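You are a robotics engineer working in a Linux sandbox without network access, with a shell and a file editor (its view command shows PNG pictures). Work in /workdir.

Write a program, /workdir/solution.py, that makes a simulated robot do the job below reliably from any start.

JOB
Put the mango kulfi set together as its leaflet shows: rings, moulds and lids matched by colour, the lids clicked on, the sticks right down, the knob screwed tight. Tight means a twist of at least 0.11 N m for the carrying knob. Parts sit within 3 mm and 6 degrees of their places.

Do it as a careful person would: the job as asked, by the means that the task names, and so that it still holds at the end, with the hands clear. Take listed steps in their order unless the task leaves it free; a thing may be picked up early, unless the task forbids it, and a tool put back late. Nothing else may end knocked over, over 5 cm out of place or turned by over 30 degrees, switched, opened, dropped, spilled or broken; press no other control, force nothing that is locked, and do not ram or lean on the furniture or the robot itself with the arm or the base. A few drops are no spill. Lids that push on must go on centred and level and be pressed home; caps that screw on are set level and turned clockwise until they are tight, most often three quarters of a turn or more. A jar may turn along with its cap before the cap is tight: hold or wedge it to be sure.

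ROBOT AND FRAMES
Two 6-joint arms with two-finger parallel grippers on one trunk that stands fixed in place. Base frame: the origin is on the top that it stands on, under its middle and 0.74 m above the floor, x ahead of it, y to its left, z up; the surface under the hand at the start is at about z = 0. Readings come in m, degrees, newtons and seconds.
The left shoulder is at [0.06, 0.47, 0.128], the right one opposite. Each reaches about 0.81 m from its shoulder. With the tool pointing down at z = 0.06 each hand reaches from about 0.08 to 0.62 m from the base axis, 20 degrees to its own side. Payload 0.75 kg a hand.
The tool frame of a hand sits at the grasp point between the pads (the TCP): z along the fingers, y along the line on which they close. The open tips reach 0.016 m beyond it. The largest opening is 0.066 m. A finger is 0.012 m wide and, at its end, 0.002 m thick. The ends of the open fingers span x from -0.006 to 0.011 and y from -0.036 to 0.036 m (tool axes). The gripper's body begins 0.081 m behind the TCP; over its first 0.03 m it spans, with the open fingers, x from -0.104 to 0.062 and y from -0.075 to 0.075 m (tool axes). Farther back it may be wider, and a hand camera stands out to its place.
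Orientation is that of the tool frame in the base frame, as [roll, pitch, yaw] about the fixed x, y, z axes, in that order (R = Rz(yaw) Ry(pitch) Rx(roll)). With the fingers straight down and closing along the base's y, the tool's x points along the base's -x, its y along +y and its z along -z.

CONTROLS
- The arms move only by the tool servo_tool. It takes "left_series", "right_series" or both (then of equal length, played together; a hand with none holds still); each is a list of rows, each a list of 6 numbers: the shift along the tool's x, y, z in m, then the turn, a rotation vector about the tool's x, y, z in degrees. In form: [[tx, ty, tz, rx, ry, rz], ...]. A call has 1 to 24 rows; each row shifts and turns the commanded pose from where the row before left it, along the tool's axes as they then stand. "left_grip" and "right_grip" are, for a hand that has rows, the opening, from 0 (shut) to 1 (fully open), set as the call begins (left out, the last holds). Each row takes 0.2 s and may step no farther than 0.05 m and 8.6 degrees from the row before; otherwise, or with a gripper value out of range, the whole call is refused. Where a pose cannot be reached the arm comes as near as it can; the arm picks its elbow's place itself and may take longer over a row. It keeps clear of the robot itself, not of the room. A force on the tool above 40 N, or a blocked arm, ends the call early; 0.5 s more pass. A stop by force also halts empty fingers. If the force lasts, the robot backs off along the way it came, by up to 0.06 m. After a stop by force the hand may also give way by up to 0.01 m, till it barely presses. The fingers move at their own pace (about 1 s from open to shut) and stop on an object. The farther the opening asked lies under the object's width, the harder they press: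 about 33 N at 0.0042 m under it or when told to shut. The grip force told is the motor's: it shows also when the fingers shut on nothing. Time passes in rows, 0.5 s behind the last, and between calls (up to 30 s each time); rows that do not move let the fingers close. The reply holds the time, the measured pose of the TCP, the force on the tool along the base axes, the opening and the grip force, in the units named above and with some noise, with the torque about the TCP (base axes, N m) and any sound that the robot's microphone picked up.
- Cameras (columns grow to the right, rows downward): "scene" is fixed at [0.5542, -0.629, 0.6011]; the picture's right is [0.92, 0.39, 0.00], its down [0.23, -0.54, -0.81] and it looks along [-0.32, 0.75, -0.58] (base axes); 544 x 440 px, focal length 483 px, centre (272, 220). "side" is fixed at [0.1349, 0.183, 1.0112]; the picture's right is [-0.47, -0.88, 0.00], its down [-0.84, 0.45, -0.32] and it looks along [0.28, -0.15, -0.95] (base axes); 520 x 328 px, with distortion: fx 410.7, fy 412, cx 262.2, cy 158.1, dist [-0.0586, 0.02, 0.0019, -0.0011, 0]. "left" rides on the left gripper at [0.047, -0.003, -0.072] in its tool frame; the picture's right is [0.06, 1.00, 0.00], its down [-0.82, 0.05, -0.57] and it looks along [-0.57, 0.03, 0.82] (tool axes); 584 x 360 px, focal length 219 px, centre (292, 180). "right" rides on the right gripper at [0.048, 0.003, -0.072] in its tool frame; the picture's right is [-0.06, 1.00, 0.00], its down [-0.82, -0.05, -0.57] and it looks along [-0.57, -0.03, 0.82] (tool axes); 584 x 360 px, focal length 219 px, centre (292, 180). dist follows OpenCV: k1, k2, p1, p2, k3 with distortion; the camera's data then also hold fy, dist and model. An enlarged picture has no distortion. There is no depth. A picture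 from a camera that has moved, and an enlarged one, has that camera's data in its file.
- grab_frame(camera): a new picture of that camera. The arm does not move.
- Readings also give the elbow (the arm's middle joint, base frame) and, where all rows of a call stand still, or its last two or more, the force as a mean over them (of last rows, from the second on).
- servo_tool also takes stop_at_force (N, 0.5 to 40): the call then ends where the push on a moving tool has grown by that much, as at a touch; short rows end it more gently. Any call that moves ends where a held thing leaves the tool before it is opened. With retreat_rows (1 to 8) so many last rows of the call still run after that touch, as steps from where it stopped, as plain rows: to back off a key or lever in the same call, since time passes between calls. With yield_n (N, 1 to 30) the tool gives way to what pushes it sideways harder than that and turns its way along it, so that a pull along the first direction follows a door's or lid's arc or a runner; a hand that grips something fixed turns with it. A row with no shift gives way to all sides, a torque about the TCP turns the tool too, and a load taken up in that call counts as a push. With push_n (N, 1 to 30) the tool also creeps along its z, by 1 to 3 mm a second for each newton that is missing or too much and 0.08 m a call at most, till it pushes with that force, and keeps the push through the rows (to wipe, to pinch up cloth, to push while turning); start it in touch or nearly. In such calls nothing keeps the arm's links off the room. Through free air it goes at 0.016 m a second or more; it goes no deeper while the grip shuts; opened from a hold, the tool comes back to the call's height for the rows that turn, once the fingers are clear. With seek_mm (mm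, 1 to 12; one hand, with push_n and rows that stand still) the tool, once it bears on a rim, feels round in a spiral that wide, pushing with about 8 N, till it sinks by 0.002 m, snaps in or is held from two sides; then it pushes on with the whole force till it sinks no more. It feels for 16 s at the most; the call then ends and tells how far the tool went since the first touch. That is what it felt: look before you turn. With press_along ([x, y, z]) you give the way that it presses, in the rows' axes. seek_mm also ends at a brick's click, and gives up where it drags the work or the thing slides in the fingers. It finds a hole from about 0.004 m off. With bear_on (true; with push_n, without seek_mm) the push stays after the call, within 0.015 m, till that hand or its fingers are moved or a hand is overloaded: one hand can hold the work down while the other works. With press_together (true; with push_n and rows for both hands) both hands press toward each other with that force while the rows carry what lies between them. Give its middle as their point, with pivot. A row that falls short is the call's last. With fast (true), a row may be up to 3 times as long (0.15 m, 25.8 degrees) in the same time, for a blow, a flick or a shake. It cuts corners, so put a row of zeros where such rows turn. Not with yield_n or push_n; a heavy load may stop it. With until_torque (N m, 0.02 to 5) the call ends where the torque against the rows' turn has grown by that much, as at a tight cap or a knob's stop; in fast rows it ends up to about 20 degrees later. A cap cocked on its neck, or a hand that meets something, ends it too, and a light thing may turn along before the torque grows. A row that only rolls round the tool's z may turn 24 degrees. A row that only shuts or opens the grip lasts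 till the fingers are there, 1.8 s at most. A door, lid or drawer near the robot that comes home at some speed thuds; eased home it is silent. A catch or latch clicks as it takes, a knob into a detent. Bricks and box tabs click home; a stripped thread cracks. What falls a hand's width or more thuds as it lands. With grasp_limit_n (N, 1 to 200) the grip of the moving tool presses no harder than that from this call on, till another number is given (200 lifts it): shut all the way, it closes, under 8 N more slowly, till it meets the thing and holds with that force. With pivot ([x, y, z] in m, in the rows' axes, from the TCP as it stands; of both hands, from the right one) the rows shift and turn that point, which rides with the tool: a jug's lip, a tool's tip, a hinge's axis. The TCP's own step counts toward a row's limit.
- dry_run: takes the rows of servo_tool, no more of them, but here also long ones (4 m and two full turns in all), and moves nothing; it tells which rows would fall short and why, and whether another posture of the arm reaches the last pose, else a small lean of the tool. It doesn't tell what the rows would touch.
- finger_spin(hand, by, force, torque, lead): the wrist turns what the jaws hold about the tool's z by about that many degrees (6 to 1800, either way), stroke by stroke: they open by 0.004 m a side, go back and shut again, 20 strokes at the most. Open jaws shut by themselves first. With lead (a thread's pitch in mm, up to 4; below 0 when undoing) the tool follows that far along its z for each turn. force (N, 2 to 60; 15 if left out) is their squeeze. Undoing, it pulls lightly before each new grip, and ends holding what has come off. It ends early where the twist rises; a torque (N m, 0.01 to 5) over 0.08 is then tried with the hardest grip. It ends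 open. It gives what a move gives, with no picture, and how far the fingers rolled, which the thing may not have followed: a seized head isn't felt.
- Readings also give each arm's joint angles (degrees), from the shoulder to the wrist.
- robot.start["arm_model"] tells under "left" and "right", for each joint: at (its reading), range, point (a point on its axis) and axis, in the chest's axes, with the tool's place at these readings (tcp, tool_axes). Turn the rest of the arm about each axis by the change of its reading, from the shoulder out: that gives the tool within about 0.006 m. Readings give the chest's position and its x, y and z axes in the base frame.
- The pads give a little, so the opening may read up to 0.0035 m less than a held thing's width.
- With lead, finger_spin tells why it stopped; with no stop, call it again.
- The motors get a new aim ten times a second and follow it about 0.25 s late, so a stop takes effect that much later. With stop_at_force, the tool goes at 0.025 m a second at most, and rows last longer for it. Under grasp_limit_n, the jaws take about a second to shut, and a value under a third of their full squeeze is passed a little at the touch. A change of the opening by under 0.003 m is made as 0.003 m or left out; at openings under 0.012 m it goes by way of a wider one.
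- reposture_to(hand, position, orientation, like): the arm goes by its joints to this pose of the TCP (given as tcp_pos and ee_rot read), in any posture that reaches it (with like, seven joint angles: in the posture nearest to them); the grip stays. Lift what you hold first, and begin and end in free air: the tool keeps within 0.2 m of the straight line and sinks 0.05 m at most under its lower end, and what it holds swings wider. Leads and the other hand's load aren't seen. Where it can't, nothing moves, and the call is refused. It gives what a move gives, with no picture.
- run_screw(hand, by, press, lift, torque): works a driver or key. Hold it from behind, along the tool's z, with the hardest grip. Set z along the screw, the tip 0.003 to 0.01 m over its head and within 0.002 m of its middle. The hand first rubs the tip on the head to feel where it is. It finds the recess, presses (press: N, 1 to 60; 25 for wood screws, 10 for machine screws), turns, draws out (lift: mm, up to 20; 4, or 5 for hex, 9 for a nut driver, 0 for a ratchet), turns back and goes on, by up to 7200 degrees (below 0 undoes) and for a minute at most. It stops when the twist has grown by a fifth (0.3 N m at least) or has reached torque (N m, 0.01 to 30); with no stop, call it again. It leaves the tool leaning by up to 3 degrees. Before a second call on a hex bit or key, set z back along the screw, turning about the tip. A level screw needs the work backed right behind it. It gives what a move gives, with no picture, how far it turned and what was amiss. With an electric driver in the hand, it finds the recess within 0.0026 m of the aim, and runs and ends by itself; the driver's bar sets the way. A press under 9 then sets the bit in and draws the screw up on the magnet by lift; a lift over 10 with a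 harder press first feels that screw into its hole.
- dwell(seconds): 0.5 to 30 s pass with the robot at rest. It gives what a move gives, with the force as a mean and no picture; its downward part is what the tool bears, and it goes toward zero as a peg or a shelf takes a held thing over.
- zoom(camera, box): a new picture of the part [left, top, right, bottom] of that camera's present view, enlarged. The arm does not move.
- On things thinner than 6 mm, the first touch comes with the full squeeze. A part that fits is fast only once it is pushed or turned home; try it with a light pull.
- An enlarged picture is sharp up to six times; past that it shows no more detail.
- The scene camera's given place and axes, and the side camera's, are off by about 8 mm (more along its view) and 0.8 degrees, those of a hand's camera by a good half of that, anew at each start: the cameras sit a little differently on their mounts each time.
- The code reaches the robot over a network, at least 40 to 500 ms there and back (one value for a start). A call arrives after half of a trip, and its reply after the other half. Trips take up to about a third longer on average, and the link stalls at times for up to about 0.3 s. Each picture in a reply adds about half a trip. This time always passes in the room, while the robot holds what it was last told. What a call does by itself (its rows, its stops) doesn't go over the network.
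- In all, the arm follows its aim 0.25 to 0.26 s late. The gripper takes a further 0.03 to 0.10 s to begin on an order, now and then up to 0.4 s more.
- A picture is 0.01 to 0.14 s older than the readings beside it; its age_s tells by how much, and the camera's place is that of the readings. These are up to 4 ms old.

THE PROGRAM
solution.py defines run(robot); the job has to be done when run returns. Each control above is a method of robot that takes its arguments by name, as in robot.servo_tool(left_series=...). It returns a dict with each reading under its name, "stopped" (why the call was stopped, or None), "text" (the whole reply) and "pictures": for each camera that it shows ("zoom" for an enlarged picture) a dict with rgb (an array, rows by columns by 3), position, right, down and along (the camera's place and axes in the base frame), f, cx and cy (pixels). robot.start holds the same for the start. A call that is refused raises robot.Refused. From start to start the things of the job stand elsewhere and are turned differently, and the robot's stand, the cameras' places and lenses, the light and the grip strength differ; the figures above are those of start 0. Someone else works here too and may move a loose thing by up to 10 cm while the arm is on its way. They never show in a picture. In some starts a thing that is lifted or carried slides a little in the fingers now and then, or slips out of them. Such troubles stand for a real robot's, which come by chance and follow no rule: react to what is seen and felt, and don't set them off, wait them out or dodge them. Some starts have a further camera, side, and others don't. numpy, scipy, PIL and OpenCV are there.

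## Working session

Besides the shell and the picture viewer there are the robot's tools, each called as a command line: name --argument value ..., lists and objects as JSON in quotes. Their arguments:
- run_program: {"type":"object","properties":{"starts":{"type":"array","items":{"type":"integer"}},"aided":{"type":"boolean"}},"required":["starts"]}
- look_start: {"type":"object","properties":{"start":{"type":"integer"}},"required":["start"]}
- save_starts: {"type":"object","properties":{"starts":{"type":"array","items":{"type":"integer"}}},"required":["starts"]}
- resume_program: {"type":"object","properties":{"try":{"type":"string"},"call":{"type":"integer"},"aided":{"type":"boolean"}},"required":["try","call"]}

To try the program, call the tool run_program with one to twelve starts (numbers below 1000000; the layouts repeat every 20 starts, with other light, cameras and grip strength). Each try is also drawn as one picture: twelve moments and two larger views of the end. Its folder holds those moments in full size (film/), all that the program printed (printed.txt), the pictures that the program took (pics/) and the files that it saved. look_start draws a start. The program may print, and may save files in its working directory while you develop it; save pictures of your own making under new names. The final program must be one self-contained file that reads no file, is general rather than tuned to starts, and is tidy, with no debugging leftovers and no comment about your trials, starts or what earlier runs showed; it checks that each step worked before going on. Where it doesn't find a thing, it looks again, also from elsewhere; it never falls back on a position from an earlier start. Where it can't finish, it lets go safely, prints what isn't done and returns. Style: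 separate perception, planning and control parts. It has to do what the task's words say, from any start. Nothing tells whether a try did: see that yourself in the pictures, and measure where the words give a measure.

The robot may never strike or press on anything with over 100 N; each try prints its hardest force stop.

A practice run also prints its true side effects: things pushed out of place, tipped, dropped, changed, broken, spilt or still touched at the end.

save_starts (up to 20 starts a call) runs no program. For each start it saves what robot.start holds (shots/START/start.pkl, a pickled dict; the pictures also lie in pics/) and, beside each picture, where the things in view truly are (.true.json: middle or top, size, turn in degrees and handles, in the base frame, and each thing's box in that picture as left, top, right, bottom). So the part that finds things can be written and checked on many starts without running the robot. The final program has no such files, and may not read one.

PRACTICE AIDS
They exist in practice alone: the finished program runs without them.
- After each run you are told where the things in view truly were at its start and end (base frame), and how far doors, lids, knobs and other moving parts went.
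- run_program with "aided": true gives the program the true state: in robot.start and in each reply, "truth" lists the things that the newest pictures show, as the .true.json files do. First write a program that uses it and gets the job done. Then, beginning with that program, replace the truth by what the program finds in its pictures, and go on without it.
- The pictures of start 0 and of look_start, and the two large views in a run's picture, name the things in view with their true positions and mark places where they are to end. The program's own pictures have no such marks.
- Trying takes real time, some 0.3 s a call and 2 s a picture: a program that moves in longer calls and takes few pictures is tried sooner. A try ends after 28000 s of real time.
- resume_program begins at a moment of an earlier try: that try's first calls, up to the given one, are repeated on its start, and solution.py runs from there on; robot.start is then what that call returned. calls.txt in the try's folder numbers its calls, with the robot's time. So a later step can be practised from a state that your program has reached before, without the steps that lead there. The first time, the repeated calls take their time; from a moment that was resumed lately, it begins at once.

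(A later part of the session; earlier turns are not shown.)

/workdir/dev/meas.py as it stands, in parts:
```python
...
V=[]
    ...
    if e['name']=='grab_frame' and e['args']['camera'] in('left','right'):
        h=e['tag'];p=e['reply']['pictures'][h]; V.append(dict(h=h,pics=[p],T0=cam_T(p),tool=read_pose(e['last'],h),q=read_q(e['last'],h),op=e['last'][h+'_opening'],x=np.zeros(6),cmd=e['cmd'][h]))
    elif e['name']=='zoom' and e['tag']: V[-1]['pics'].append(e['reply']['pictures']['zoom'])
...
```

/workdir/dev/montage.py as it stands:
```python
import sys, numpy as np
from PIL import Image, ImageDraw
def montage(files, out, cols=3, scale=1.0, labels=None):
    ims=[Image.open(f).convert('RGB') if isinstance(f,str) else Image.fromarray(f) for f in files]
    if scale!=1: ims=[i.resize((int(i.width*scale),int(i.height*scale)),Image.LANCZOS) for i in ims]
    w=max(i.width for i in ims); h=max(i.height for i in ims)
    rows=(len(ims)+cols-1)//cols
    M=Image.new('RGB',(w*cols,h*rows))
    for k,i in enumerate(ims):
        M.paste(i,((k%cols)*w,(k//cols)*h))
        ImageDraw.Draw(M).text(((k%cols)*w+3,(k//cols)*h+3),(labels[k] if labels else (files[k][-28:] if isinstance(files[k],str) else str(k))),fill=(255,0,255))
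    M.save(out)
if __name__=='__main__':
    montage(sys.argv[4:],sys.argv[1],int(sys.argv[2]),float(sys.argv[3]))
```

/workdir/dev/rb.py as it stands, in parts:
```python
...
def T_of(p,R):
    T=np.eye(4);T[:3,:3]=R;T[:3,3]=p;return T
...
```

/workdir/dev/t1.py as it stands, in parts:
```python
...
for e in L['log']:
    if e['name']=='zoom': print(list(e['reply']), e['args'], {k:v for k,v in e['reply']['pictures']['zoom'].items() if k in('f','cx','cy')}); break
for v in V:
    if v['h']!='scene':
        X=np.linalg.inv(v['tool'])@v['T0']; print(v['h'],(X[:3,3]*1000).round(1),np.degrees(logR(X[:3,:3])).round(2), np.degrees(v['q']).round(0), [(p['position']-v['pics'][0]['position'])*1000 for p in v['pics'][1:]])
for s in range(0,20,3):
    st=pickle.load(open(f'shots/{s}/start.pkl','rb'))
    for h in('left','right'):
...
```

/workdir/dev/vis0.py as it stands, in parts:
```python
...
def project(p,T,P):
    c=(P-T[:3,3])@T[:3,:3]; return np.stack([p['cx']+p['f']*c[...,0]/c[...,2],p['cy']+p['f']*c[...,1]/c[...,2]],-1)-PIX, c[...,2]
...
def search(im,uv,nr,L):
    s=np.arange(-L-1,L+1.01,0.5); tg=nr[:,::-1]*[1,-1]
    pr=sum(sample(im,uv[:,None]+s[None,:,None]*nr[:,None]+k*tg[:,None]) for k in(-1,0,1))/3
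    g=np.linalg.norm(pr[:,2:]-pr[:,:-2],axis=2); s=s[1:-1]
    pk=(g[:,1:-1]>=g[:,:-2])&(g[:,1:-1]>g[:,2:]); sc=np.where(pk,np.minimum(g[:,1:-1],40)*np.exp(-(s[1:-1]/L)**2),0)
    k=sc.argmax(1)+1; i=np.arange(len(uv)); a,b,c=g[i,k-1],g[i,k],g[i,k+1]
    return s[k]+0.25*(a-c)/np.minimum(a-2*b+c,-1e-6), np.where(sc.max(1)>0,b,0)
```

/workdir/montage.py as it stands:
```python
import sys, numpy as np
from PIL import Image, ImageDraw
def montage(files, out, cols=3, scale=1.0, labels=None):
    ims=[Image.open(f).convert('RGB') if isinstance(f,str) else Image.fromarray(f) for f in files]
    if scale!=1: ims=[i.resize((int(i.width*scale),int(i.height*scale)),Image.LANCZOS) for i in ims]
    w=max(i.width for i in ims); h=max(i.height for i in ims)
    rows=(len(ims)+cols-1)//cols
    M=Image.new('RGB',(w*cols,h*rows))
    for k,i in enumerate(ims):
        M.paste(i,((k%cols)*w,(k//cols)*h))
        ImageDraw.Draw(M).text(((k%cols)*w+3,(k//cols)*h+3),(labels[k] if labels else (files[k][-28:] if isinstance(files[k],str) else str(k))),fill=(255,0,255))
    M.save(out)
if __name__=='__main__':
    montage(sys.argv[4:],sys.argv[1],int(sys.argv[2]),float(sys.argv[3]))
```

View /workdir/view/m1.png

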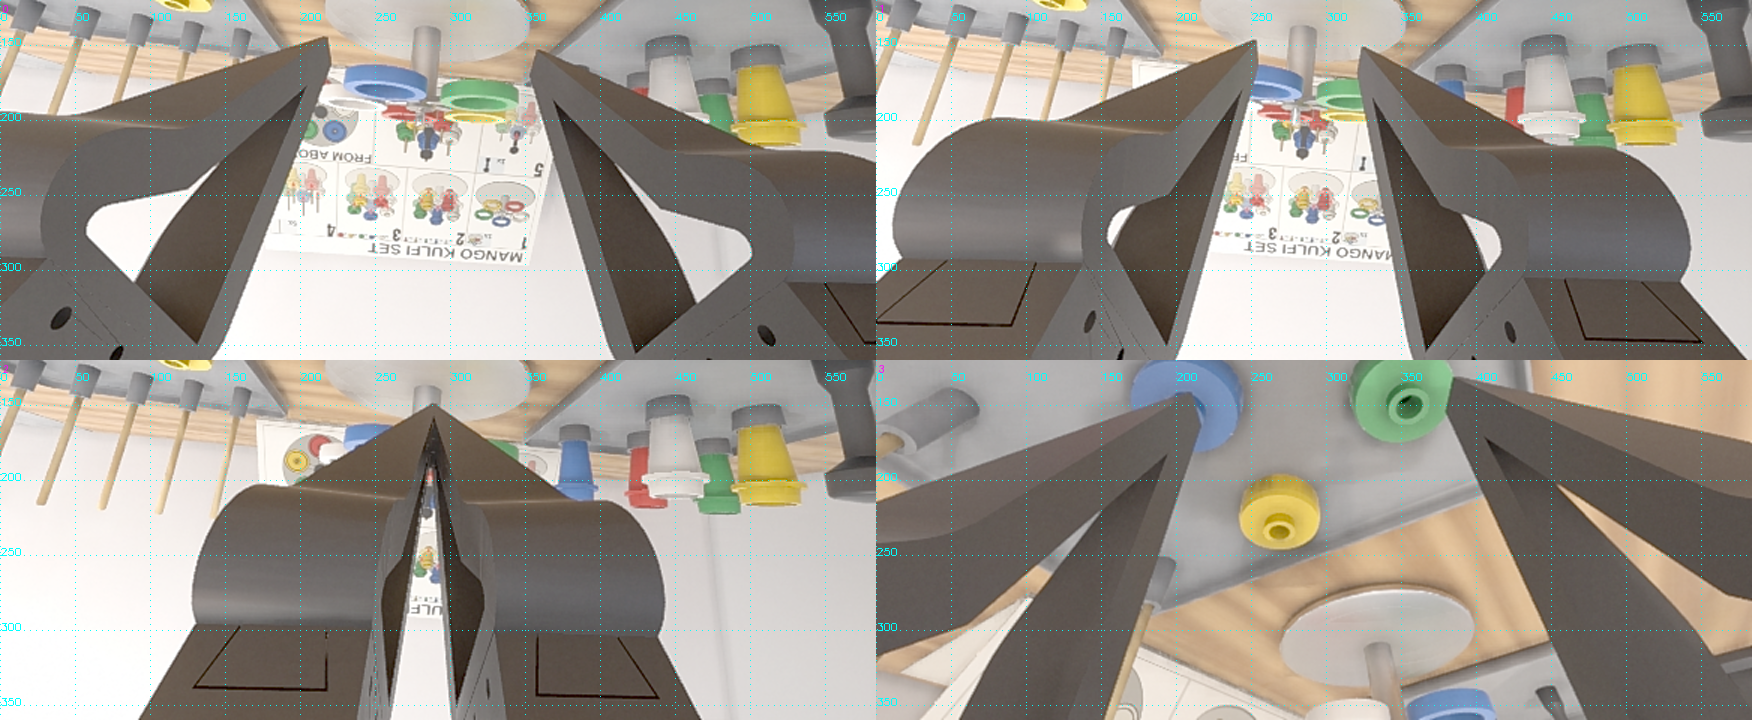

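```bash
cd /workdir; cat > dev/fing.py <<'E'
from meas import *
from scipy.optimize import least_squares
HE={'left':([47.4694,-2.7592,-71.411],[8.73,1.14,-6.14,-0.26,-0.19,-0.07]),'right':([47.7519,3.1858,-70.6631],[-5.01,-2.71,8.96,-0.74,-0.68,-0.07])}
Xc={}
for h in HE:
    v=[v for v in V if v['h']==h][0]; X0=np.linalg.inv(v['tool'])@v['T0']; X0[:3,3]=np.array(HE[h][0])/1000; p=np.array(HE[h][1]); Xc[h]=T_of(p[:3]/1000,rv(np.radians(p[3:])))@X0
    print(h,Xc[h][:3,3])
def edges(p,op,h):
    a0,a1,zt,t,y0,bx,by,cx,cy=p[:9]; o=p[9:12] if h=='left' else p[12:15]; E=[]
    for s in(1,-1):
        f=lambda x,y,z:(np.array([x,s*(y+op*500),z])+o)/1000
        E+=[(f(a0,y0+t,zt),f(bx,by,-12)),(f(a0,y0,zt),f(a1,y0,zt)),(f(a1,y0,zt),f(cx,cy,-30))]
    tt=np.linspace(.12,.88,12)[:,None]
    return np.concatenate([a+(b-a)*tt for a,b in E]),np.concatenate([np.tile(b-a,(12,1)) for a,b in E])
p=np.array([6,-6,16,1,0,9,17,-12,0,0,0,0,0,0,0.]); p0=p.copy()
W=[v for v in V if v['h']!='scene' and v['op']>0.01]
for Lr in(10,8,6,4,3,2,2):
    obs=[]
    for v in W:
        for pic in v['pics']:
            P,Dr=edges(p,v['op'],v['h']); T=Xc[v['h']]; uv=project(pic,T,P)[0]; t=project(pic,T,P+Dr*.01)[0]-uv; t/=np.linalg.norm(t,axis=1)[:,None]; n=t[:,::-1]*[1,-1]
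            d,g=search(pic['im'],uv,n,Lr); ok=(g>15)&(uv[:,1]>5)&(uv[:,1]<350)&(uv[:,0]>5)&(uv[:,0]<578); obs.append((v,pic,ok,uv+d[:,None]*n,n))
    def res(p): return np.r_[np.concatenate([((project(pic,Xc[v['h']],edges(p,v['op'],v['h'])[0])[0]-e)*n).sum(1)[ok]*(5 if v['op']<0.05 else 1) for v,pic,ok,e,n in obs]),(p-p0)[:9]/5,p[9:]/0.5,(p[9:12]+p[12:])*10,(p[2]-16)*3]
    s=least_squares(res,p,loss='cauchy',f_scale=Lr*.25); p=s.x; print(Lr,p.round(2),np.median(abs(s.fun)))
ims=[]
for i,j in((8,1),(10,0),(23,1),(23,0)):
    v=V[i];pic=v['pics'][j]; im=pic['rgb'].copy()
    for u in project(pic,Xc[v['h']],edges(p,v['op'],v['h'])[0])[0]: cv2.circle(im,tuple(np.round(u).astype(int)),1,(255,0,255))
    ims.append(im)
montage(ims,'view/m1.png',2)
E
python3 dev/fing.py
```

```text
left [ 0.0564 -0.002  -0.0774]
right [ 0.0436 -0.0005 -0.0612]
10 [  8.17  -2.09  16.29   1.57   0.16  12.88  16.46 -18.34   4.44  -0.11  -0.16   0.1    0.11  -0.01  -0.09] 0.390078121502086
8 [  8.07  -1.81  16.34   2.03   0.05  13.59  14.92 -19.22   5.    -0.13  -0.17   0.02   0.13   0.    -0.01] 0.2231981443456806
6 [  8.07  -1.77  16.26   2.15   0.02  13.53  15.06 -19.25   5.03  -0.13  -0.17   0.02   0.13   0.    -0.01] 0.20583027811247007
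4 [  8.04  -1.73  16.17   2.36  -0.01  13.47  15.22 -19.29   5.06  -0.13  -0.17   0.     0.13   0.     0.  ] 0.2032007814695581
3 [  8.03  -1.7   16.11   2.43  -0.03  13.4   15.46 -19.39   5.11  -0.13  -0.17  -0.01   0.13   0.     0.01] 0.2034814380519393
2 [  8.03  -1.57  15.9    2.72  -0.11  13.35  15.57 -19.61   5.22  -0.14  -0.17  -0.04   0.14   0.     0.03] 0.19745109395083693
2 [  7.95  -1.62  15.97   2.81  -0.08  13.28  15.75 -19.66   5.25  -0.15  -0.17  -0.04   0.15  -0.     0.04] 0.19573439251100422
```

View /workdir/view/m1.png

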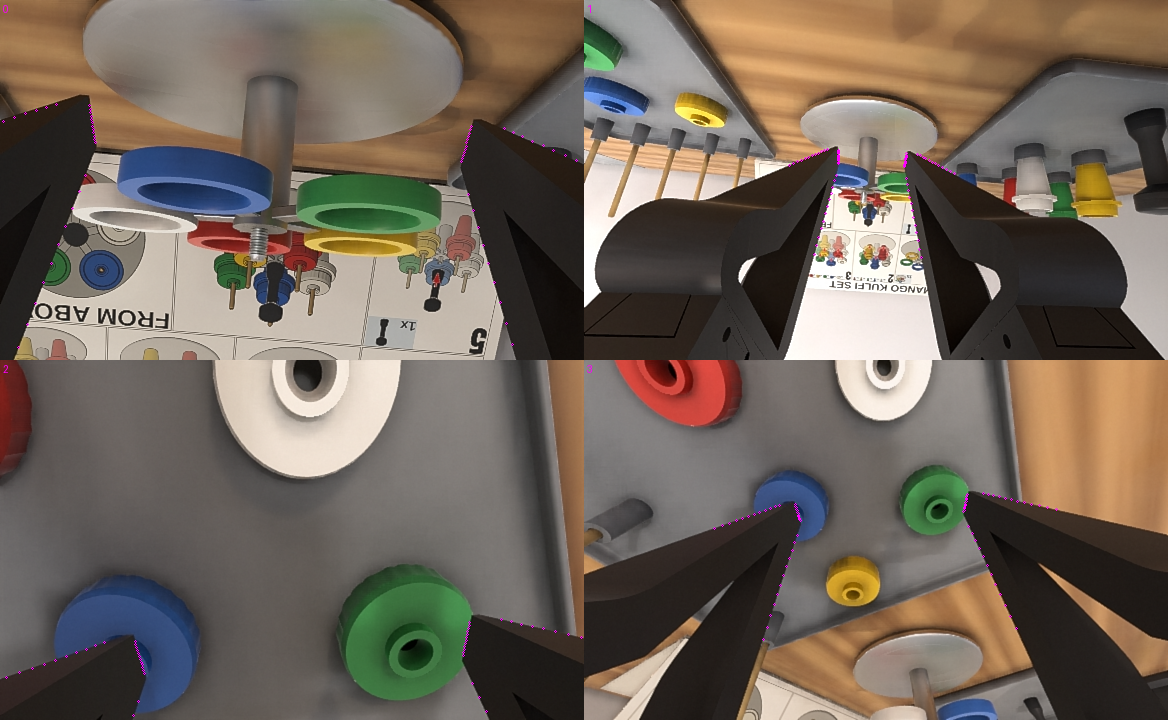

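```bash
cd /workdir
mkdir -p src; cat > src/10_geometry.py <<'E'
import cv2
import numpy as np
from scipy import ndimage
from scipy.spatial.transform import Rotation

MM = 1e-3
DEG = np.pi / 180
UP = np.array([0.0, 0.0, 1.0])
HANDS = ("left", "right")


class Trouble(Exception):
    """A step did not work."""


# ======================================================================================
# Geometry
# ======================================================================================

def rotation(vector):
    return cv2.Rodrigues(np.asarray(vector, float))[0]


def rotvec(matrix):
    return Rotation.from_matrix(matrix).as_rotvec()


def pose(position=(0, 0, 0), axes=None):
    result = np.eye(4)
    result[:3, 3] = position
    if axes is not None:
        result[:3, :3] = axes
    return result


def inverse(frame):
    return pose(-frame[:3, :3].T @ frame[:3, 3], frame[:3, :3].T)


def carry(frame, points):
    return np.asarray(points) @ frame[:3, :3].T + frame[:3, 3]


def raised(frame, height):
    return pose(height * UP) @ frame


def unit(vectors):
    vectors = np.asarray(vectors, float)
    return vectors / np.maximum(np.linalg.norm(vectors, axis=-1, keepdims=True), 1e-12)


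def polar(radius, angle):
    return np.array([radius * np.cos(angle), radius * np.sin(angle), 0.0])


def bearing(vector):
    return np.arctan2(vector[1], vector[0])


def wrapped(angle):
    return (angle + np.pi) % (2 * np.pi) - np.pi


def swing(start, end):
    """The shortest rotation that takes one direction to another."""
    axis = np.cross(start, end)
    return rotation(unit(axis) * np.arctan2(np.linalg.norm(axis), start @ end))


def tilt_of(frame):
    return np.arccos(np.clip(frame[2, 2], -1, 1))


def gap(goal, frame):
    """Shift and turn, in base axes, from a frame to a goal."""
    return np.r_[goal[:3, 3] - frame[:3, 3], rotvec(goal[:3, :3] @ frame[:3, :3].T)]


def between(start, end, share):
    step = share * gap(end, start)
    return pose(start[:3, 3] + step[:3], rotation(step[3:]) @ start[:3, :3])


def spread(shift, turn):
    """Six standard deviations from millimetres and degrees, each one number or three."""
    return np.maximum(np.r_[np.ones(3) * shift * MM, np.ones(3) * turn * DEG], 1e-5)


class Chain:
    """The nominal kinematics of one arm."""

    JOINTS = [0, 1, 3, 4, 5, 6]

    def __init__(self, start, hand):
        model, chest = start["arm_model"][hand], np.array(start["chest position"])
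        self.zero = np.array(model["at"])[self.JOINTS] * DEG
        self.limits = np.array(model["range"])[self.JOINTS] * DEG
        self.points = np.array(model["point"])[self.JOINTS] + chest
        self.axes = unit(np.array(model["axis"])[self.JOINTS])
        self.tool = pose(model["tcp"] + chest, Rotation.from_matrix(np.transpose(model["tool_axes"])).as_matrix())
        self.shoulder = self.points[1]
        self.span = np.linalg.norm(np.diff(self.points[[1, 2, 4]], axis=0), axis=1).sum()
        self.hand_length = np.linalg.norm(self.tool[:3, 3] - self.points[4])

    def screws(self, joints):
        """The tool's pose, and a point and the direction of each joint's axis."""
        frame, points, axes = np.eye(4), [], []
        for point, axis, angle in zip(self.points, self.axes, joints - self.zero):
            points.append(carry(frame, point))
            axes.append(frame[:3, :3] @ axis)
            turn = rotation(axis * angle)
            frame = frame @ pose(point - turn @ point, turn)
        return frame @ self.tool, np.array(points), np.array(axes)

    def forward(self, joints):
        return self.screws(joints)[0]

    def jacobian(self, joints):
        tool, points, axes = self.screws(joints)
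        return np.vstack([np.cross(axes, tool[:3, 3] - points).T, axes.T])

    def solve(self, goal, joints):
        """The joints near the given ones that bring the tool to a pose, or as near as may be."""
        for _ in range(60):
            jacobian = self.jacobian(joints)
            step = np.linalg.solve(jacobian.T @ jacobian + 1e-5 * np.eye(6),
                                   jacobian.T @ gap(goal, self.forward(joints)))
            joints = joints + step * min(1.0, 0.25 / max(abs(step).max(), 1e-9))
            if abs(step).max() < 1e-6:
                break
        return joints

E
cat > src/20_parts.py <<'E'

# ======================================================================================
# The parts of the set and the fingers
# ======================================================================================

RING_COLOURS = ("blue", "green", "yellow", "red", "white")  # clockwise, seen from above
RING_CIRCLE = 56 * MM
RING_TOP = 80 * MM
STUD_TOP = 94 * MM
STAND_RADIUS = 86 * MM
TRAY_FLOOR = 4 * MM

# Half cross-sections (radius, height) in millimetres, anticlockwise.
PROFILES = {
    "stand": [(0, 0), (85.6, 0), (85.6, 9.9), (12, 9.9), (12, 80), (3.75, 80), (3.75, 93.5), (0, 93.5)],
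    "ring": [(20.1, 69.6), (27, 69.6), (27, 80), (20.1, 80)],
    "mould": [(0, 0), (11, 0), (18.5, 66), (22.5, 66), (18.7, 69), (17.6, 82), (15.4, 82), (9, 2), (0, 2)],
    "socket": [(13.5, 0), (15.5, 0), (15.5, 18), (13.5, 18)],
    "lid": [(19, 0), (22, 0), (21.6, 16.1), (8.5, 16.1), (8.5, 22), (5.6, 22), (3.5, 14), (18, 14)],
    "stick": [(0, 0), (2.96, 0), (2.96, 130), (0, 130)],
    "holder": [(3.6, 0), (7.65, 0), (6.9, 30), (3.6, 30)],
    "knob": [(0, 0), (11.6, 0), (11.6, 14), (6.9, 26), (6.9, 66), (15.7, 74), (15.7, 86.4), (14.5, 88), (0, 88)],
}

# One finger in the tool frame, in millimetres; y counts from its inner face.
FINGER_EDGES = [((8, 2.4, 16), (13.4, 15.4, -12)), ((8, 0, 16), (-1.7, 0, 16)), ((-1.7, 0, 16), (-19.4, 5.1, -30))]
FINGER_HULLS = [
    [(8, 0, 16), (-2, 0, 16), (8, 2.6, 16), (17, 25, -30), (-19, 25, -30), (-19, 3, -30), (20, 0, -30)],
    [(22, 22, -36), (32, 26, -44), (32, 26, -60), (22, 3, -62), (-19, 3, -30), (-19, 26, -30), (-5, 3, -66)],
]


class Solid:
    """A turned shape of one colour, whose axis is parallel to the z of the thing it belongs to."""

    def __init__(self, shape, colour, offset=(0, 0, 0)):
        self.profile = np.array(PROFILES[shape]) * MM
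        self.colour, self.offset = colour, np.array(offset, float)
        side = np.roll(self.profile, -1, axis=0) - self.profile
        self.normals = unit(side[:, ::-1] * [1, -1])
        low, high = self.profile.min(axis=0), self.profile.max(axis=0)
        self.middle = self.offset + (low[1] + high[1]) / 2 * UP
        self.extent = np.hypot(high[0], (high[1] - low[1]) / 2)

    def edges(self, eye, spacing):
        """Rows of point, tangent, outward normal and an outline flag for the edges that face an eye."""
        eye = eye - self.offset
        distance, towards = np.hypot(eye[0], eye[1]) + 1e-9, bearing(eye)
        found = []

        def add(radius, height, angle, along, normal, outline):
            cos, sin = np.cos(angle), np.sin(angle)
            tangent = (-sin, cos, 0) if along is None else (along[0] * cos, along[0] * sin, along[1])
            found.append(np.stack(np.broadcast_arrays(
                radius * cos, radius * sin, height, *tangent, normal[0] * cos, normal[0] * sin, normal[1], outline), 1))

        for k, (radius, height) in enumerate(self.profile):
            before, after = self.normals[k - 1], self.normals[k]
            if radius > 0:
                angle = np.linspace(0, 2 * np.pi, max(10, int(2 * np.pi * radius / spacing)), endpoint=False)
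                first, second = (normal[0] * (distance * np.cos(angle - towards) - radius)
                                 + normal[1] * (eye[2] - height) > 0 for normal in (before, after))
                convex = before[0] * after[1] > before[1] * after[0]
                keep = convex & ((first ^ second) | (first & second & (before @ after < 0.6)))
                add(radius, height, angle[keep], None, unit(before + after), (first ^ second)[keep])
            if after[0] > 0.1:
                cosine = (radius - after[1] / after[0] * (eye[2] - height)) / distance
                side = self.profile[(k + 1) % len(self.profile)] - self.profile[k]
                count = int(np.linalg.norm(side) / spacing + 0.5)
                share = (np.arange(count) + 0.5) / max(count, 1)
                for sign in (1, -1) if abs(cosine) < 1 else ():
                    add(radius + share * side[0], height + share * side[1],
                        towards + sign * np.arccos(cosine), unit(side), after, True)
        rows = np.concatenate(found)
        rows[:, :3] += self.offset
        return rows

    def hides(self, eye, points):
        """Whether this solid lies between an eye and each of some points."""
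        rays = points - eye
        near = np.linalg.norm(np.cross(unit(rays), self.middle - eye), axis=1) < self.extent
        hidden = np.zeros(len(points), bool)
        (x, y, z), (dx, dy, dz) = eye - self.offset, rays[near].T[:, :, None]
        (r0, z0), (r1, z1) = self.profile.T, np.roll(self.profile, -1, axis=0).T
        with np.errstate(divide="ignore", invalid="ignore"):
            share = (z0 - z) / dz
            radius = np.hypot(x + share * dx, y + share * dy)
            hit = (z0 == z1) & ((radius - r0) * (radius - r1) < 0) & (share > 0) & (share < 1)
            slope = (r1 - r0) / (z1 - z0)
            level = r0 + slope * (z - z0)
            a, b = dx * dx + dy * dy - (slope * dz) ** 2, x * dx + y * dy - level * slope * dz
            root = np.sqrt(b * b - a * (x * x + y * y - level * level))
            for share in ((-b - root) / a, (-b + root) / a):
                hit |= ((z + share * dz - z0) * (z + share * dz - z1) < 0) & (share > 0) & (share < 1)
        hidden[near] = hit.any(axis=1)
        return hidden


class Thing:
    """A part. It rides on a parent (the table, a hand or another part) at about the pose `seat`."""

    def __init__(self, kind, colour, name=None):
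        self.kind, self.colour = kind, colour
        self.name = name or f"{colour} {kind}"
        self.body = [Solid(kind, colour)]
        if kind == "stand":
            self.body += [Solid("ring", ring, ring_place(ring)) for ring in RING_COLOURS]
        self.rest = {"mould": [Solid("socket", None)], "stick": [Solid("holder", "grey")]}.get(kind, [])
        self.height = self.body[0].profile[:, 1].max()
        self.radius = self.body[0].profile[:, 0].max()
        self.parent, self.seat, self.pivot = None, None, 0.0
        self.on_tray = kind != "stand"

    @property
    def solids(self):
        return self.body + self.rest if self.on_tray else self.body


def ring_place(colour):
    return polar(RING_CIRCLE, -72 * DEG * RING_COLOURS.index(colour))


def finger_points(points, opening, side):
    return (np.array(points) * MM + [0, opening / 2, 0]) * [1, side, 1]


def finger_edges(opening):
    """Rows like those of Solid.edges for the fingertips."""
    rows = []
    for side in (1, -1):
        middle = finger_points((5, 5, 0), opening, side)
        for edge in FINGER_EDGES:
            start, end = finger_points(edge, opening, side)
            for share in np.linspace(0.15, 0.85, 10):
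                point = start + share * (end - start)
                rows.append([*point, *unit(end - start), *unit(point - middle), 1])
    return np.array(rows)

E
cat > src/30_picture.py <<'E'

# ======================================================================================
# Perception: pictures
# ======================================================================================

def ramp(values, low, high):
    return np.clip((values - low) / (high - low), 0, 1)


def sample(image, pixels):
    """Bilinear samples of an image at an array of (column, row) places."""
    flat = pixels.reshape(-1, 2).astype(np.float32)
    grid = np.resize(flat, (len(flat) // 1024 + 1, 1024, 2))
    values = cv2.remap(image, grid, None, cv2.INTER_LINEAR, borderMode=cv2.BORDER_CONSTANT)
    return values.reshape(-1, *image.shape[2:])[:len(flat)].reshape(pixels.shape[:-1] + image.shape[2:])


class Picture:
    """One picture of a hand's camera, with the joints and the opening at which it was taken."""

    def __init__(self, shot, hand, joints, opening):
        self.hand, self.joints, self.opening = hand, joints, opening
        self.focal, self.centre = shot["f"], np.array([shot["cx"], shot["cy"]]) - 0.5
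        self.image = cv2.GaussianBlur(shot["rgb"].astype(np.float32), (0, 0), 0.7)
        self.clear = np.ones(self.image.shape[:2], np.float32)
        self.grain = self._edge_directions()
        self.colours = self._colour_maps()

    def _edge_directions(self):
        """The edge direction as a doubled angle, fading where there is no clear edge."""
        across, down = (cv2.Sobel(np.sqrt(self.image), cv2.CV_32F, dx, 1 - dx) / 8 for dx in (1, 0))
        xx, yy, xy = (cv2.GaussianBlur((a * b).sum(axis=2), (0, 0), 1.0)
                      for a, b in ((across, across), (down, down), (across, down)))
        return np.dstack([xx - yy, 2 * xy]) / (xx + yy + 0.03)[..., None]

    def _colour_maps(self):
        """For each colour, how well every pixel matches it, from 0 to 1."""
        top, bottom = self.image.max(axis=2), self.image.min(axis=2)
        neutral = (bottom > 0.72 * top) & (top > 65) & (top < 235)
        cast = np.median(self.image[neutral], axis=0) if neutral.sum() > 500 else np.full(3, 120.0)
        balanced = (self.image * (cast.mean() / cast) ** 0.7 / 255).astype(np.float32)
        hue, chroma, value = cv2.split(cv2.cvtColor(balanced, cv2.COLOR_RGB2HSV))
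        value = value * 255 / np.percentile(top[:len(top) // 2], 50)

        def tone(middle, width, least):
            return ramp(-abs((hue - middle + 180) % 360 - 180), -1.5 * width, -0.7 * width) \
                * ramp(chroma, least, least + 0.15) * ramp(value, 0.2, 0.35)

        pale = ramp(-chroma, -0.35, -0.2)
        return {"red": tone(0, 10, 0.25), "yellow": tone(48, 8, 0.35), "green": tone(130, 28, 0.15),
                "blue": tone(216, 16, 0.25), "bamboo": tone(35, 12, 0.25), "wood": tone(27, 11, 0.2),
                "white": pale * ramp(value, 0.7, 1.4), "grey": pale * ramp(-value, -1.1, -0.5),
                "black": ramp(-value, -0.75, -0.35), "steel": pale}

    def project(self, points):
        """Pixels of points that are given in the camera's frame."""
        return self.centre + self.focal * points[..., :2] / np.maximum(points[..., 2:], 1e-3)

    def trace(self, frame, rows):
        """Pixels and outward picture normals of edge rows, given the frame that takes them to the camera."""
        pixels = self.project(carry(frame, rows[:, :3]))
        along = unit(self.project(carry(frame, rows[:, :3] + 1e-4 * rows[:, 3:6])) - pixels)
        normals = along[:, ::-1] * [1, -1]
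        outward = self.project(carry(frame, rows[:, :3] + 1e-4 * rows[:, 6:9])) - pixels
        return pixels, normals * np.where((normals * outward).sum(axis=1) < 0, -1, 1)[:, None]

    def mask_fingers(self, tool_to_camera):
        """Leave out the border and what the fingers cover."""
        covered = np.zeros(self.clear.shape, np.uint8)
        for side in (1, -1):
            for hull in FINGER_HULLS:
                corners = self.project(carry(tool_to_camera, finger_points(hull, self.opening, side)))
                cv2.fillConvexPoly(covered, cv2.convexHull(corners.round().astype(np.int32)), 1)
        covered[[0, -1]] = covered[:, [0, -1]] = 1
        self.clear = (cv2.distanceTransform(1 - covered, cv2.DIST_L2, 3) > 2 + self.focal / 150).astype(np.float32)

    def likeness(self, pixels, normals, outline, colour):
        """Per edge sample: how well an edge runs there, and how well it bounds a colour."""
        grain = sample(self.grain, pixels)
        edge = grain[..., 0] * (normals[:, 0] ** 2 - normals[:, 1] ** 2) + grain[..., 1] * 2 * normals.prod(axis=1)
        inside, outside = (sample(self.colours[colour], pixels + side * normals) for side in (-1.5, 2.5))
        return edge, inside - 0.7 * outside * outline

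    def find_edges(self, pixels, normals, reach):
        """The offset along each normal to the likeliest edge within reach, and that edge's contrast."""
        offsets = np.arange(-reach - 1, reach + 1.01, 0.5)
        line = pixels[:, None] + offsets[:, None] * normals[:, None]
        beside = (normals[:, ::-1] * [1, -1])[:, None]
        shades = sum(sample(self.image, line + side * beside) for side in (-1, 0, 1)) / 3
        contrast = np.linalg.norm(shades[:, 2:] - shades[:, :-2], axis=2)
        before, here, after = contrast[:, :-2], contrast[:, 1:-1], contrast[:, 2:]
        merit = ((here >= before) & (here > after)) * np.minimum(here, 30) * np.exp(-(offsets[2:-2] / reach) ** 2)
        best = np.arange(len(pixels)), merit.argmax(axis=1)
        fine = 0.25 * (before - after)[best] / np.minimum((before - 2 * here + after)[best], -1e-6)
        return offsets[2:-2][best[1]] + np.clip(fine, -0.5, 0.5), here[best] * (merit[best] > 0)

E
cat > src/40_world.py <<'E'

# ======================================================================================
# Perception: the joint estimate of the arms' errors and the parts' poses
# ======================================================================================

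ARM_DOUBT = {"mount": spread(3, 0.5), "joints": np.array([1, 1, 1, 3, 3, 3]) * DEG,
             "slop": spread(0.3, 0.1), "eye": spread(7, 0.5)}
ON_TABLE = spread((20, 20, 0), 0)
FOUND = 0.3  # the least score of a detection
SUPPORTED = 0.5  # the least share of a part's visible edges that a picture has to confirm


class Belief:
    """A Gaussian over named groups of six small displacements."""

    def __init__(self):
        self.slots, self.mean, self.cov = {}, np.zeros(0), np.zeros((0, 0))

    def __getitem__(self, key):
        return self.mean[self.slots[key]]

    def copy(self):
        twin = Belief()
        twin.slots, twin.mean, twin.cov = dict(self.slots), self.mean.copy(), self.cov.copy()
        return twin

    def reset(self, key, doubt, value=0.0):
        if key not in self.slots:
            self.slots[key] = slice(len(self.mean), len(self.mean) + 6)
            self.mean, self.cov = np.pad(self.mean, (0, 6)), np.pad(self.cov, (0, 6))
        slot = self.slots[key]
        self.mean[slot] = value
        self.cov[slot] = self.cov[:, slot] = 0
        self.cov[slot, slot] = np.diag(doubt ** 2)

    def blur(self, key, doubt):
        self.cov[self.slots[key], self.slots[key]] += np.diag(doubt ** 2)


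class Match:
    """Points of a part (or, with no part, of the fingers) and the edges at which a picture shows them."""

    def __init__(self, thing, picture, frame, rows, reach):
        pixels, self.normals = picture.trace(frame, rows)
        offsets, contrast = picture.find_edges(pixels, self.normals, reach)
        self.thing, self.picture, self.points = thing, picture, rows[:, :3]
        self.pixels = pixels + offsets[:, None] * self.normals
        self.weights = ramp(contrast, 3, 20) * np.where(rows[:, 9] > 0, 1.0, 0.6)
        self.support = np.mean((abs(offsets) < 1 + picture.focal / 600) & (contrast > 5))

    def misfit(self, frame):
        return ((self.picture.project(carry(frame, self.points)) - self.pixels) * self.normals).sum(axis=1)


class World:
    """Where the hands and the parts truly are. Frames come with their twists per unknown."""

    def __init__(self, start):
        self.belief, self.things = Belief(), []
        self.chains = {hand: Chain(start, hand) for hand in HANDS}
        self.joints, self.eyes = {}, {}
        for hand in HANDS:
            shot = start["pictures"][hand]
            axes = Rotation.from_matrix(np.column_stack([shot["right"], shot["down"], shot["along"]])).as_matrix()
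            self.eyes[hand] = inverse(read_pose(start, hand)) @ pose(shot["position"], axes)
            for name, doubt in ARM_DOUBT.items():
                self.belief.reset((hand, name), doubt)

    # ---- frames

    def _nudged(self, frame, twists, key, about=(0, 0, 0)):
        frame, value = frame @ pose(about), self.belief[key]
        axes, frame = frame[:3, :3], frame @ pose(value[:3], rotation(value[3:]))
        twist = np.block([[axes, np.cross(frame[:3, 3], axes.T).T], [np.zeros((3, 3)), axes]])
        return frame @ pose(-np.array(about)), {**twists, key: twist}

    def _mount(self, hand):
        return self._nudged(np.eye(4), {}, (hand, "mount"), self.chains[hand].shoulder)

    def _frame(self, owner):
        if owner is None:
            return np.eye(4), {}
        if isinstance(owner, Thing):
            frame, twists = self._frame(owner.parent)
            return self._nudged(frame @ owner.seat, twists, owner, owner.pivot * UP)
        mount, twists = self._mount(owner)
        tool, points, axes = self.chains[owner].screws(self.joints[owner] + self.belief[owner, "joints"])
        points, axes = carry(mount, points), axes @ mount[:3, :3].T
        twists[owner, "joints"] = np.vstack([np.cross(points, axes).T, axes.T])
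        return self._nudged(mount @ tool, twists, (owner, "slop"))

    def _camera(self, hand):
        frame, twists = self._nudged(*self._frame(hand), (hand, "eye"))
        return frame @ self.eyes[hand], twists

    def pose_of(self, owner):
        """The true pose of a hand's tool or of a part."""
        return self._frame(owner)[0]

    def camera(self, hand):
        return self._camera(hand)[0]

    def joints_for(self, hand, goal, near):
        """The joint readings at which a hand's tool truly has a pose."""
        slop, offsets = self.belief[hand, "slop"], self.belief[hand, "joints"]
        nominal = inverse(self._mount(hand)[0]) @ goal @ inverse(pose(slop[:3], rotation(slop[3:])))
        return self.chains[hand].solve(nominal, near + offsets) - offsets

    def put(self, thing, parent, frame, doubt, pivot=0.0):
        """Note that a part is at about a pose, and what it moves with from now on."""
        thing.seat, thing.parent, thing.pivot = inverse(self.pose_of(parent)) @ frame, parent, pivot
        self.belief.reset(thing, doubt)
        if thing not in self.things:
            self.things.append(thing)

    def loosen(self, thing, doubt, pivot=0.0):
        self.put(thing, thing.parent, self.pose_of(thing), doubt, pivot)

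    def forget(self, thing):
        if thing in self.things:
            self.things.remove(thing)

    # ---- fitting to pictures

    def begin(self, pictures):
        """Make ready to read the pictures that a hand has just taken."""
        hand = pictures[0].hand
        self.belief.reset((hand, "slop"), ARM_DOUBT["slop"])
        for name in ("mount", "joints"):
            self.belief.blur((hand, name), 0.02 * ARM_DOUBT[name])
        for picture in pictures:
            picture.mask_fingers(inverse(self.camera(hand)) @ self.pose_of(hand))

    def visible_edges(self, picture):
        """For each part in view: the frame from it to the camera, and the rows of its visible edges."""
        to_camera = inverse(self.camera(picture.hand))
        frames = {thing: to_camera @ self.pose_of(thing) for thing in self.things}
        owners, rows = [], []
        for thing, frame in frames.items():
            eye = inverse(frame)[:3, 3]
            for solid in (solid for solid in thing.solids if solid.colour):
                found = solid.edges(eye, max(0.8 * MM, 4 * np.linalg.norm(solid.middle - eye) / picture.focal))
                points = carry(frame, found[:, :3])
                rows.append(found[(points[:, 2] > 0.03) & (sample(picture.clear, picture.project(points)) > 0.5)])
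                owners += [self.things.index(thing)] * len(rows[-1])
        if not owners:
            return {}
        owners, rows = np.array(owners), np.concatenate(rows)
        points = rows[:, :3] + 0.3 * MM * rows[:, 6:9]
        for index, frame in enumerate(frames.values()):
            points[owners == index] = carry(frame, points[owners == index])
        shown = np.ones(len(rows), bool)
        for thing, frame in frames.items():
            back = inverse(frame)
            for solid in thing.solids:
                shown &= ~solid.hides(back[:3, 3], carry(back, points))
        return {thing: (frame, rows[shown & (owners == index)]) for index, (thing, frame) in enumerate(frames.items())
                if np.sum(shown & (owners == index)) >= 12}

    def _matches(self, pictures, reach, things, fingers):
        matches = []
        for picture in pictures:
            seen = {thing: edges for thing, edges in self.visible_edges(picture).items() if thing in things}
            if fingers:
                seen[None] = (inverse(self.camera(picture.hand)) @ self.pose_of(picture.hand),
                              finger_edges(picture.opening))
            scale = (picture.focal / pictures[0].focal) ** 0.7
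            matches += [Match(thing, picture, frame, rows, round(reach * scale)) for thing, (frame, rows) in seen.items()]
        return matches

    def _solve(self, matches, prior, tolerances):
        """Robust Gauss-Newton steps, one per tolerance (pixels), from the present mean."""
        belief, known = self.belief, np.linalg.inv(prior.cov)
        for tolerance in tolerances:
            normal, pull = known.copy(), known @ (prior.mean - belief.mean)
            for match in matches:
                camera, moves = self._camera(match.picture.hand)
                frame, twists = self._frame(match.thing or match.picture.hand)
                misfit = match.misfit(inverse(camera) @ frame)
                points = carry(frame, match.points)
                x, y, depth = carry(inverse(camera), points).T
                slant = -(match.normals[:, 0] * x + match.normals[:, 1] * y) / depth
                slope = (np.column_stack([match.normals, slant]) * (match.picture.focal / depth)[:, None]) \
                    @ camera[:3, :3].T
                motion = np.zeros((6, len(belief.mean)))
                for sign, group in ((1, twists), (-1, moves)):
                    for key, twist in group.items():
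                        motion[:, belief.slots[key]] += sign * twist
                wrench = np.hstack([slope, np.cross(points, slope)])
                weights = match.weights / (1 + (misfit / tolerance) ** 2) / max(1.0, tolerance)
                normal += motion.T @ (wrench.T @ (wrench * weights[:, None])) @ motion
                pull -= motion.T @ (wrench.T @ (weights * misfit))
            belief.mean = belief.mean + np.linalg.solve(normal, pull)
        cov = np.linalg.inv(normal)
        belief.cov = (cov + cov.T) / 2

    def track(self, pictures, things=None, fingers=False, reaches=(5, 3, 2, 2)):
        """Fit the estimate to the edges in pictures of one hand; returns the matches that hold."""
        prior, things = self.belief.copy(), self.things if things is None else things
        for reach in reaches:
            self._solve(self._matches(pictures, reach, things, fingers), prior, [reach / 4] * 3)
        matches = [match for match in self._matches(pictures, 2, things, fingers) if match.support > SUPPORTED]
        self._solve(matches, prior, [0.5] * 2)
        return matches

    def fuse(self, matches, prior):
        """Refit settled matches under an earlier belief; parts that then disagree have been moved."""
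        fitted = self.belief.mean.copy()
        parts = [match.thing for match in matches if match.thing and match.thing.parent is None]
        while True:
            self.belief.mean = fitted.copy()
            self._solve(matches, prior, [50, 10, 3, 1, 0.5, 0.5])
            change = self.belief.mean - prior.mean
            misfits = {match.thing: np.median(abs(match.misfit(
                inverse(self.camera(match.picture.hand)) @ self.pose_of(match.thing))))
                for match in matches if match.thing in parts}
            if not parts or (max(misfits.values()) < 0.8 and change @ np.linalg.solve(prior.cov, change) < 150):
                return
            moved = max(parts, key=misfits.get)
            parts = [thing for thing in parts if thing is not moved]
            prior.reset(moved, doubt_on_table(moved), fitted[prior.slots[moved]])

    # ---- detection

    def find_fingers(self, picture):
        """Find how the camera sits on its hand, by the open fingertips."""
        hand, rows = picture.hand, finger_edges(picture.opening)
        frame = inverse(self.eyes[hand])
        _, normals = picture.trace(frame, rows)
        steps = np.arange(-16, 16.1, 1.0) * MM
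        shifts = np.stack(np.meshgrid(steps, steps, steps), axis=-1).reshape(-1, 3)
        edge, colour = picture.likeness(picture.project(carry(frame, rows[:, :3] - shifts[:, None])),
                                        normals, 1.0, "black")
        best = shifts[(edge + colour).mean(axis=1).argmax()]
        self.belief.reset((hand, "eye"), ARM_DOUBT["eye"], np.r_[best, 0, 0, 0])
        return bool(self.track([picture], things=[], fingers=True))

    def score_map(self, picture, solids, frame, xs, ys):
        """How well a picture shows some solids at a frame that is shifted to each place of a grid."""
        camera = self.camera(picture.hand)
        scores, tile = np.zeros((len(xs), len(ys))), max(1, int(30 * MM / (xs[1] - xs[0])))
        for i in range(0, len(xs), tile):
            for j in range(0, len(ys), tile):
                places = np.stack(np.meshgrid(xs[i:i + tile], ys[j:j + tile], [0], indexing="ij"), axis=-1)[:, :, 0]
                middle = places.mean(axis=(0, 1))
                to_camera = inverse(camera) @ pose(middle) @ frame
                eye, centre = inverse(to_camera)[:3, 3], carry(to_camera, solids[0].middle)
                if centre[2] < 0.04 or abs(picture.project(centre) - picture.centre).max() > 1.6 * picture.focal:
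                    continue
                total = seen = count = 0
                for solid in (solid for solid in solids if solid.colour):
                    rows = solid.edges(eye, max(4 * MM, 4 * np.linalg.norm(centre) / picture.focal))
                    for other in solids:
                        rows = rows[~other.hides(eye, rows[:, :3] + 0.3 * MM * rows[:, 6:9])]
                    pixels = picture.project(carry(to_camera, rows[:, :3])
                                             + ((places - middle) @ camera[:3, :3])[:, :, None])
                    edge, colour = picture.likeness(pixels, picture.trace(to_camera, rows)[1], rows[:, 9], solid.colour)
                    clear = sample(picture.clear, pixels)
                    total = total + np.stack([(edge * clear).sum(axis=-1), (colour * clear).sum(axis=-1)])
                    seen, count = seen + clear.sum(axis=-1), count + len(rows)
                means = np.maximum(total / np.maximum(seen, 0.75 * count + 1), 0)
                scores[i:i + tile, j:j + tile] = np.sqrt(means[0] * means[1])
        return scores

    def grid(self, picture, centre, radius):
        step = 1.3 * np.linalg.norm(self.camera(picture.hand)[:3, 3] - centre) / picture.focal
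        offsets = np.arange(-radius, radius + step, step)
        return centre[0] + offsets, centre[1] + offsets

    def find_upright(self, picture, thing, centre, radius, count=1):
        """The best places, with their scores, where a part stands on a tray near a centre."""
        xs, ys = self.grid(picture, centre, radius)
        scores = self.score_map(picture, thing.solids, pose(TRAY_FLOOR * UP), xs, ys)
        found = []
        for _ in range(count):
            i, j = np.unravel_index(scores.argmax(), scores.shape)
            if scores[i, j] > FOUND:
                found.append((pose((xs[i], ys[j], TRAY_FLOOR)), scores[i, j]))
            scores[np.hypot(xs[:, None] - xs[i], ys - ys[j]) < 25 * MM] = 0
        return found

    def find_stand(self, picture, stand, centre, radius):
        """The stand's pose near a centre, from its coloured rings and what they hold, or None."""
        xs, ys = self.grid(picture, centre, radius + RING_CIRCLE)
        step, maps = xs[1] - xs[0], {}
        to_stand = inverse(self.pose_of(stand)) if stand in self.things else None
        for colour in RING_COLOURS:
            solids = [Solid("ring", colour)] + [
                Solid(thing.kind, colour, (to_stand @ self.pose_of(thing))[2, 3] * UP) for thing in self.things
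                if thing.colour == colour and isinstance(thing.parent, Thing)]
            maps[colour] = self.score_map(picture, solids, np.eye(4), xs, ys)
        slack = int(5 * MM / step) + 1
        widened = {colour: ndimage.maximum_filter(scores, 2 * slack + 1) for colour, scores in maps.items()}
        best = (0, None, None)
        for yaw in np.arange(0, 360, 4) * DEG:
            total = sum(ndimage.shift(widened[colour], -(rotation(yaw * UP) @ ring_place(colour))[:2] / step, order=0)
                        for colour in RING_COLOURS)
            if total.max() > best[0]:
                best = (total.max(), yaw, np.unravel_index(total.argmax(), total.shape))
        if best[0] < 3 * FOUND:
            return None
        model, seen, weights = [], [], []
        for colour in RING_COLOURS:
            place = np.array([xs[best[2][0]], ys[best[2][1]], 0]) + rotation(best[1] * UP) @ ring_place(colour)
            scores = maps[colour] * (np.maximum(abs(xs[:, None] - place[0]), abs(ys - place[1])) < (slack + 1) * step)
            i, j = np.unravel_index(scores.argmax(), scores.shape)
            model.append(complex(*ring_place(colour)[:2]))
            seen.append(complex(xs[i], ys[j]))
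            weights.append(scores[i, j] ** 4)
        model, seen, weights = np.array(model), np.array(seen), np.array(weights) / np.sum(weights)
        yaw = np.angle(weights @ ((seen - weights @ seen) * np.conj(model - weights @ model)))
        middle = weights @ (seen - model * np.exp(1j * yaw))
        return pose((middle.real, middle.imag, 0), rotation(yaw * UP))


def doubt_on_table(thing):
    return spread((20, 20, 0), (0, 0, 10)) if thing.kind == "stand" else ON_TABLE


def read_pose(reply, hand):
    return pose(reply[f"{hand}_tcp_pos"], Rotation.from_euler("xyz", reply[f"{hand}_ee_rot"], degrees=True).as_matrix())

E
cat > dev/lib.py <<'E'
"dev: loads the src parts into one namespace"
import glob,sys,pickle,json,time
sys.path.insert(0,'/workdir/dev')
for _f in sorted(glob.glob('/workdir/src/[0-9]*.py')): exec(compile(open(_f).read(),_f,'exec'))
from montage import montage
np.set_printoptions(precision=3,suppress=True,linewidth=170)
def overlay(world,pic,sc=1,rgb=None):
    im=np.clip(pic.image,0,255).astype(np.uint8); im[pic.clear<.5]=im[pic.clear<.5]//2+np.array([0,0,60],np.uint8)
    im=cv2.resize(im,None,fx=sc,fy=sc,interpolation=cv2.INTER_CUBIC)
    for t,(fr,rows) in world.visible_edges(pic).items():
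        uv=np.round((pic.trace(fr,rows)[0]+.5)*sc-.5).astype(int)
        for (a,b),k in zip(uv,rows[:,9]): im[b:b+1+(sc>1),a:a+1+(sc>1)]=(255,0,255) if k else (0,255,255)
    return im
def truth(s):
    T={}
    for c in ['scene','left','right','side']:
        for t in json.load(open(f'/workdir/shots/{s}/pics/000_{c}.true.json'))['things']: T[(t['name'],tuple(t['centre']))]=t
    return list(T.values())
E
cat > dev/t3.py <<'E'
from lib import *
ims=[]
for s in range(20):
    st=pickle.load(open(f'shots/{s}/start.pkl','rb')); w=World(st); stand=Thing('stand','steel','stand'); out=f'{s} '
    for h in HANDS:
        ch=w.chains[h]; w.joints[h]=ch.solve(read_pose(st,h),ch.zero)
    for h in HANDS:
        t0=time.time(); p=Picture(st['pictures'][h],h,w.joints[h],st[h+'_opening']); ok=w.find_fingers(p); w.begin([p])
        out+=f'{h} {ok} eye {(w.belief[h,"eye"][:3]*1000).round(1)} '
        if h=='left':
            T=w.find_stand(p,stand,np.array([.36,.05,.08]),.12)
            if T is not None:
                w.put(stand,None,T,doubt_on_table(stand)); m=w.track([p],fingers=True,reaches=(6,5,3,2,2)); out+=f'stand {w.pose_of(stand)[:2,3]} sup {[round(x.support,2) for x in m]} t={time.time()-t0:.1f} '
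            ims.append(overlay(w,p))
    print(out)
montage([ims[i] for i in(1,5,9,10,12,14,16,18,19)],'view/m1.png',3)
E
time python3 dev/t3.py
```

```text
0 left True eye [ 7.4  2.5 -7.5] stand [0.367 0.073] sup [np.float64(0.96), np.float64(0.92)] t=2.3 right True eye [-5.3 -3.3 11. ] 
1 left True eye [1.2 5.4 0.3] stand [0.411 0.076] sup [np.float64(0.91), np.float64(0.95)] t=1.6 right True eye [-4.9  0.8  6.4] 
2 left True eye [-1.1 -2.9 -4. ] stand [0.397 0.057] sup [np.float64(0.93), np.float64(0.93)] t=1.6 right True eye [-2.4 -3.7  1.4] 
3 left True eye [11.   0.8 -7.7] stand [0.388 0.072] sup [np.float64(0.93), np.float64(0.97)] t=2.0 right True eye [ 0.2 -0.6 -2. ] 
4 left True eye [ 0.5  0.5 -1.8] stand [0.386 0.054] sup [np.float64(0.9), np.float64(0.88)] t=2.3 right True eye [ 4.8 -1.8 -0.4] 
5 left True eye [ 3.  -0.4 -3.1] stand [0.327 0.062] sup [np.float64(0.93), np.float64(0.97)] t=1.9 right True eye [-4.4  4.6  6.5] 
6 left True eye [-6.8  3.2  3.9] stand [0.308 0.069] sup [np.float64(0.93), np.float64(0.93)] t=1.7 right True eye [ 4.4  2.3 -3.4] 
7 left True eye [-2.7 -4.9  7.6] stand [0.332 0.053] sup [np.float64(0.92), np.float64(0.92)] t=2.4 right True eye [ 2.6 -1.1  6.8] 
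8 left True eye [0.2 2.4 0.8] stand [0.344 0.054] sup [np.float64(0.93), np.float64(0.97)] t=2.2 right True eye [ 0.3  1.  -1.3] 
9 left True eye [-0.2  5.8  2.5] stand [0.321 0.05 ] sup [np.float64(0.94), np.float64(0.92)] t=1.7 right True eye [-1.3 -0.5  3.9] 
10 left True eye [ 6.8  1.1 -8.6] stand [0.378 0.059] sup [np.float64(0.9), np.float64(0.95)] t=2.0 right True eye [ 1.4 -1.6 -1.5] 
11 left True eye [-2.5  0.9 -2.7] stand [0.368 0.064] sup [np.float64(0.95), np.float64(0.98)] t=2.2 right True eye [-0.8 -1.   1. ] 
12 left True eye [-0.2  0.1  2.7] stand [0.327 0.057] sup [np.float64(0.92), np.float64(0.93)] t=2.1 right True eye [-7.7  1.5  9.8] 
13 left True eye [ 0.8  3.4 -1.8] stand [0.379 0.012] sup [np.float64(0.91), np.float64(0.97)] t=1.7 right True eye [ 2.1  3.6 -5.2] 
14 left True eye [-1.9 -0.   4.7] stand [0.316 0.072] sup [np.float64(0.95), np.float64(0.95)] t=2.0 right True eye [ 0.1 -3.   1. ] 
15 left True eye [-5.2  0.1  1.7] stand [0.373 0.039] sup [np.float64(0.95), np.float64(0.93)] t=2.1 right True eye [4.4 5.9 1.1] 
16 left True eye [ 0.1 -2.7  2.8] stand [0.397 0.004] sup [np.float64(0.93), np.float64(0.93)] t=2.2 right True eye [-1.7 -0.8  6.3] 
17 left True eye [ 3.4  2.3 -9.1] stand [0.35  0.073] sup [np.float64(0.92), np.float64(0.98)] t=2.0 right True eye [-3.2  3.1 12.9] 
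18 left True eye [ 3.6 -1.4  6.2] stand [0.31  0.064] sup [np.float64(0.94), np.float64(0.98)] t=2.3 right True eye [ 2.6  0.8 -2.4] 
19 left True eye [-3.1 -3.4 -1.3] stand [0.319 0.049] sup [np.float64(0.93), np.float64(0.98)] t=2.2 right True eye [ 3.3  2.1 -4.1] 
real	0m47.430s
user	0m45.450s
sys	0m2.734s
```

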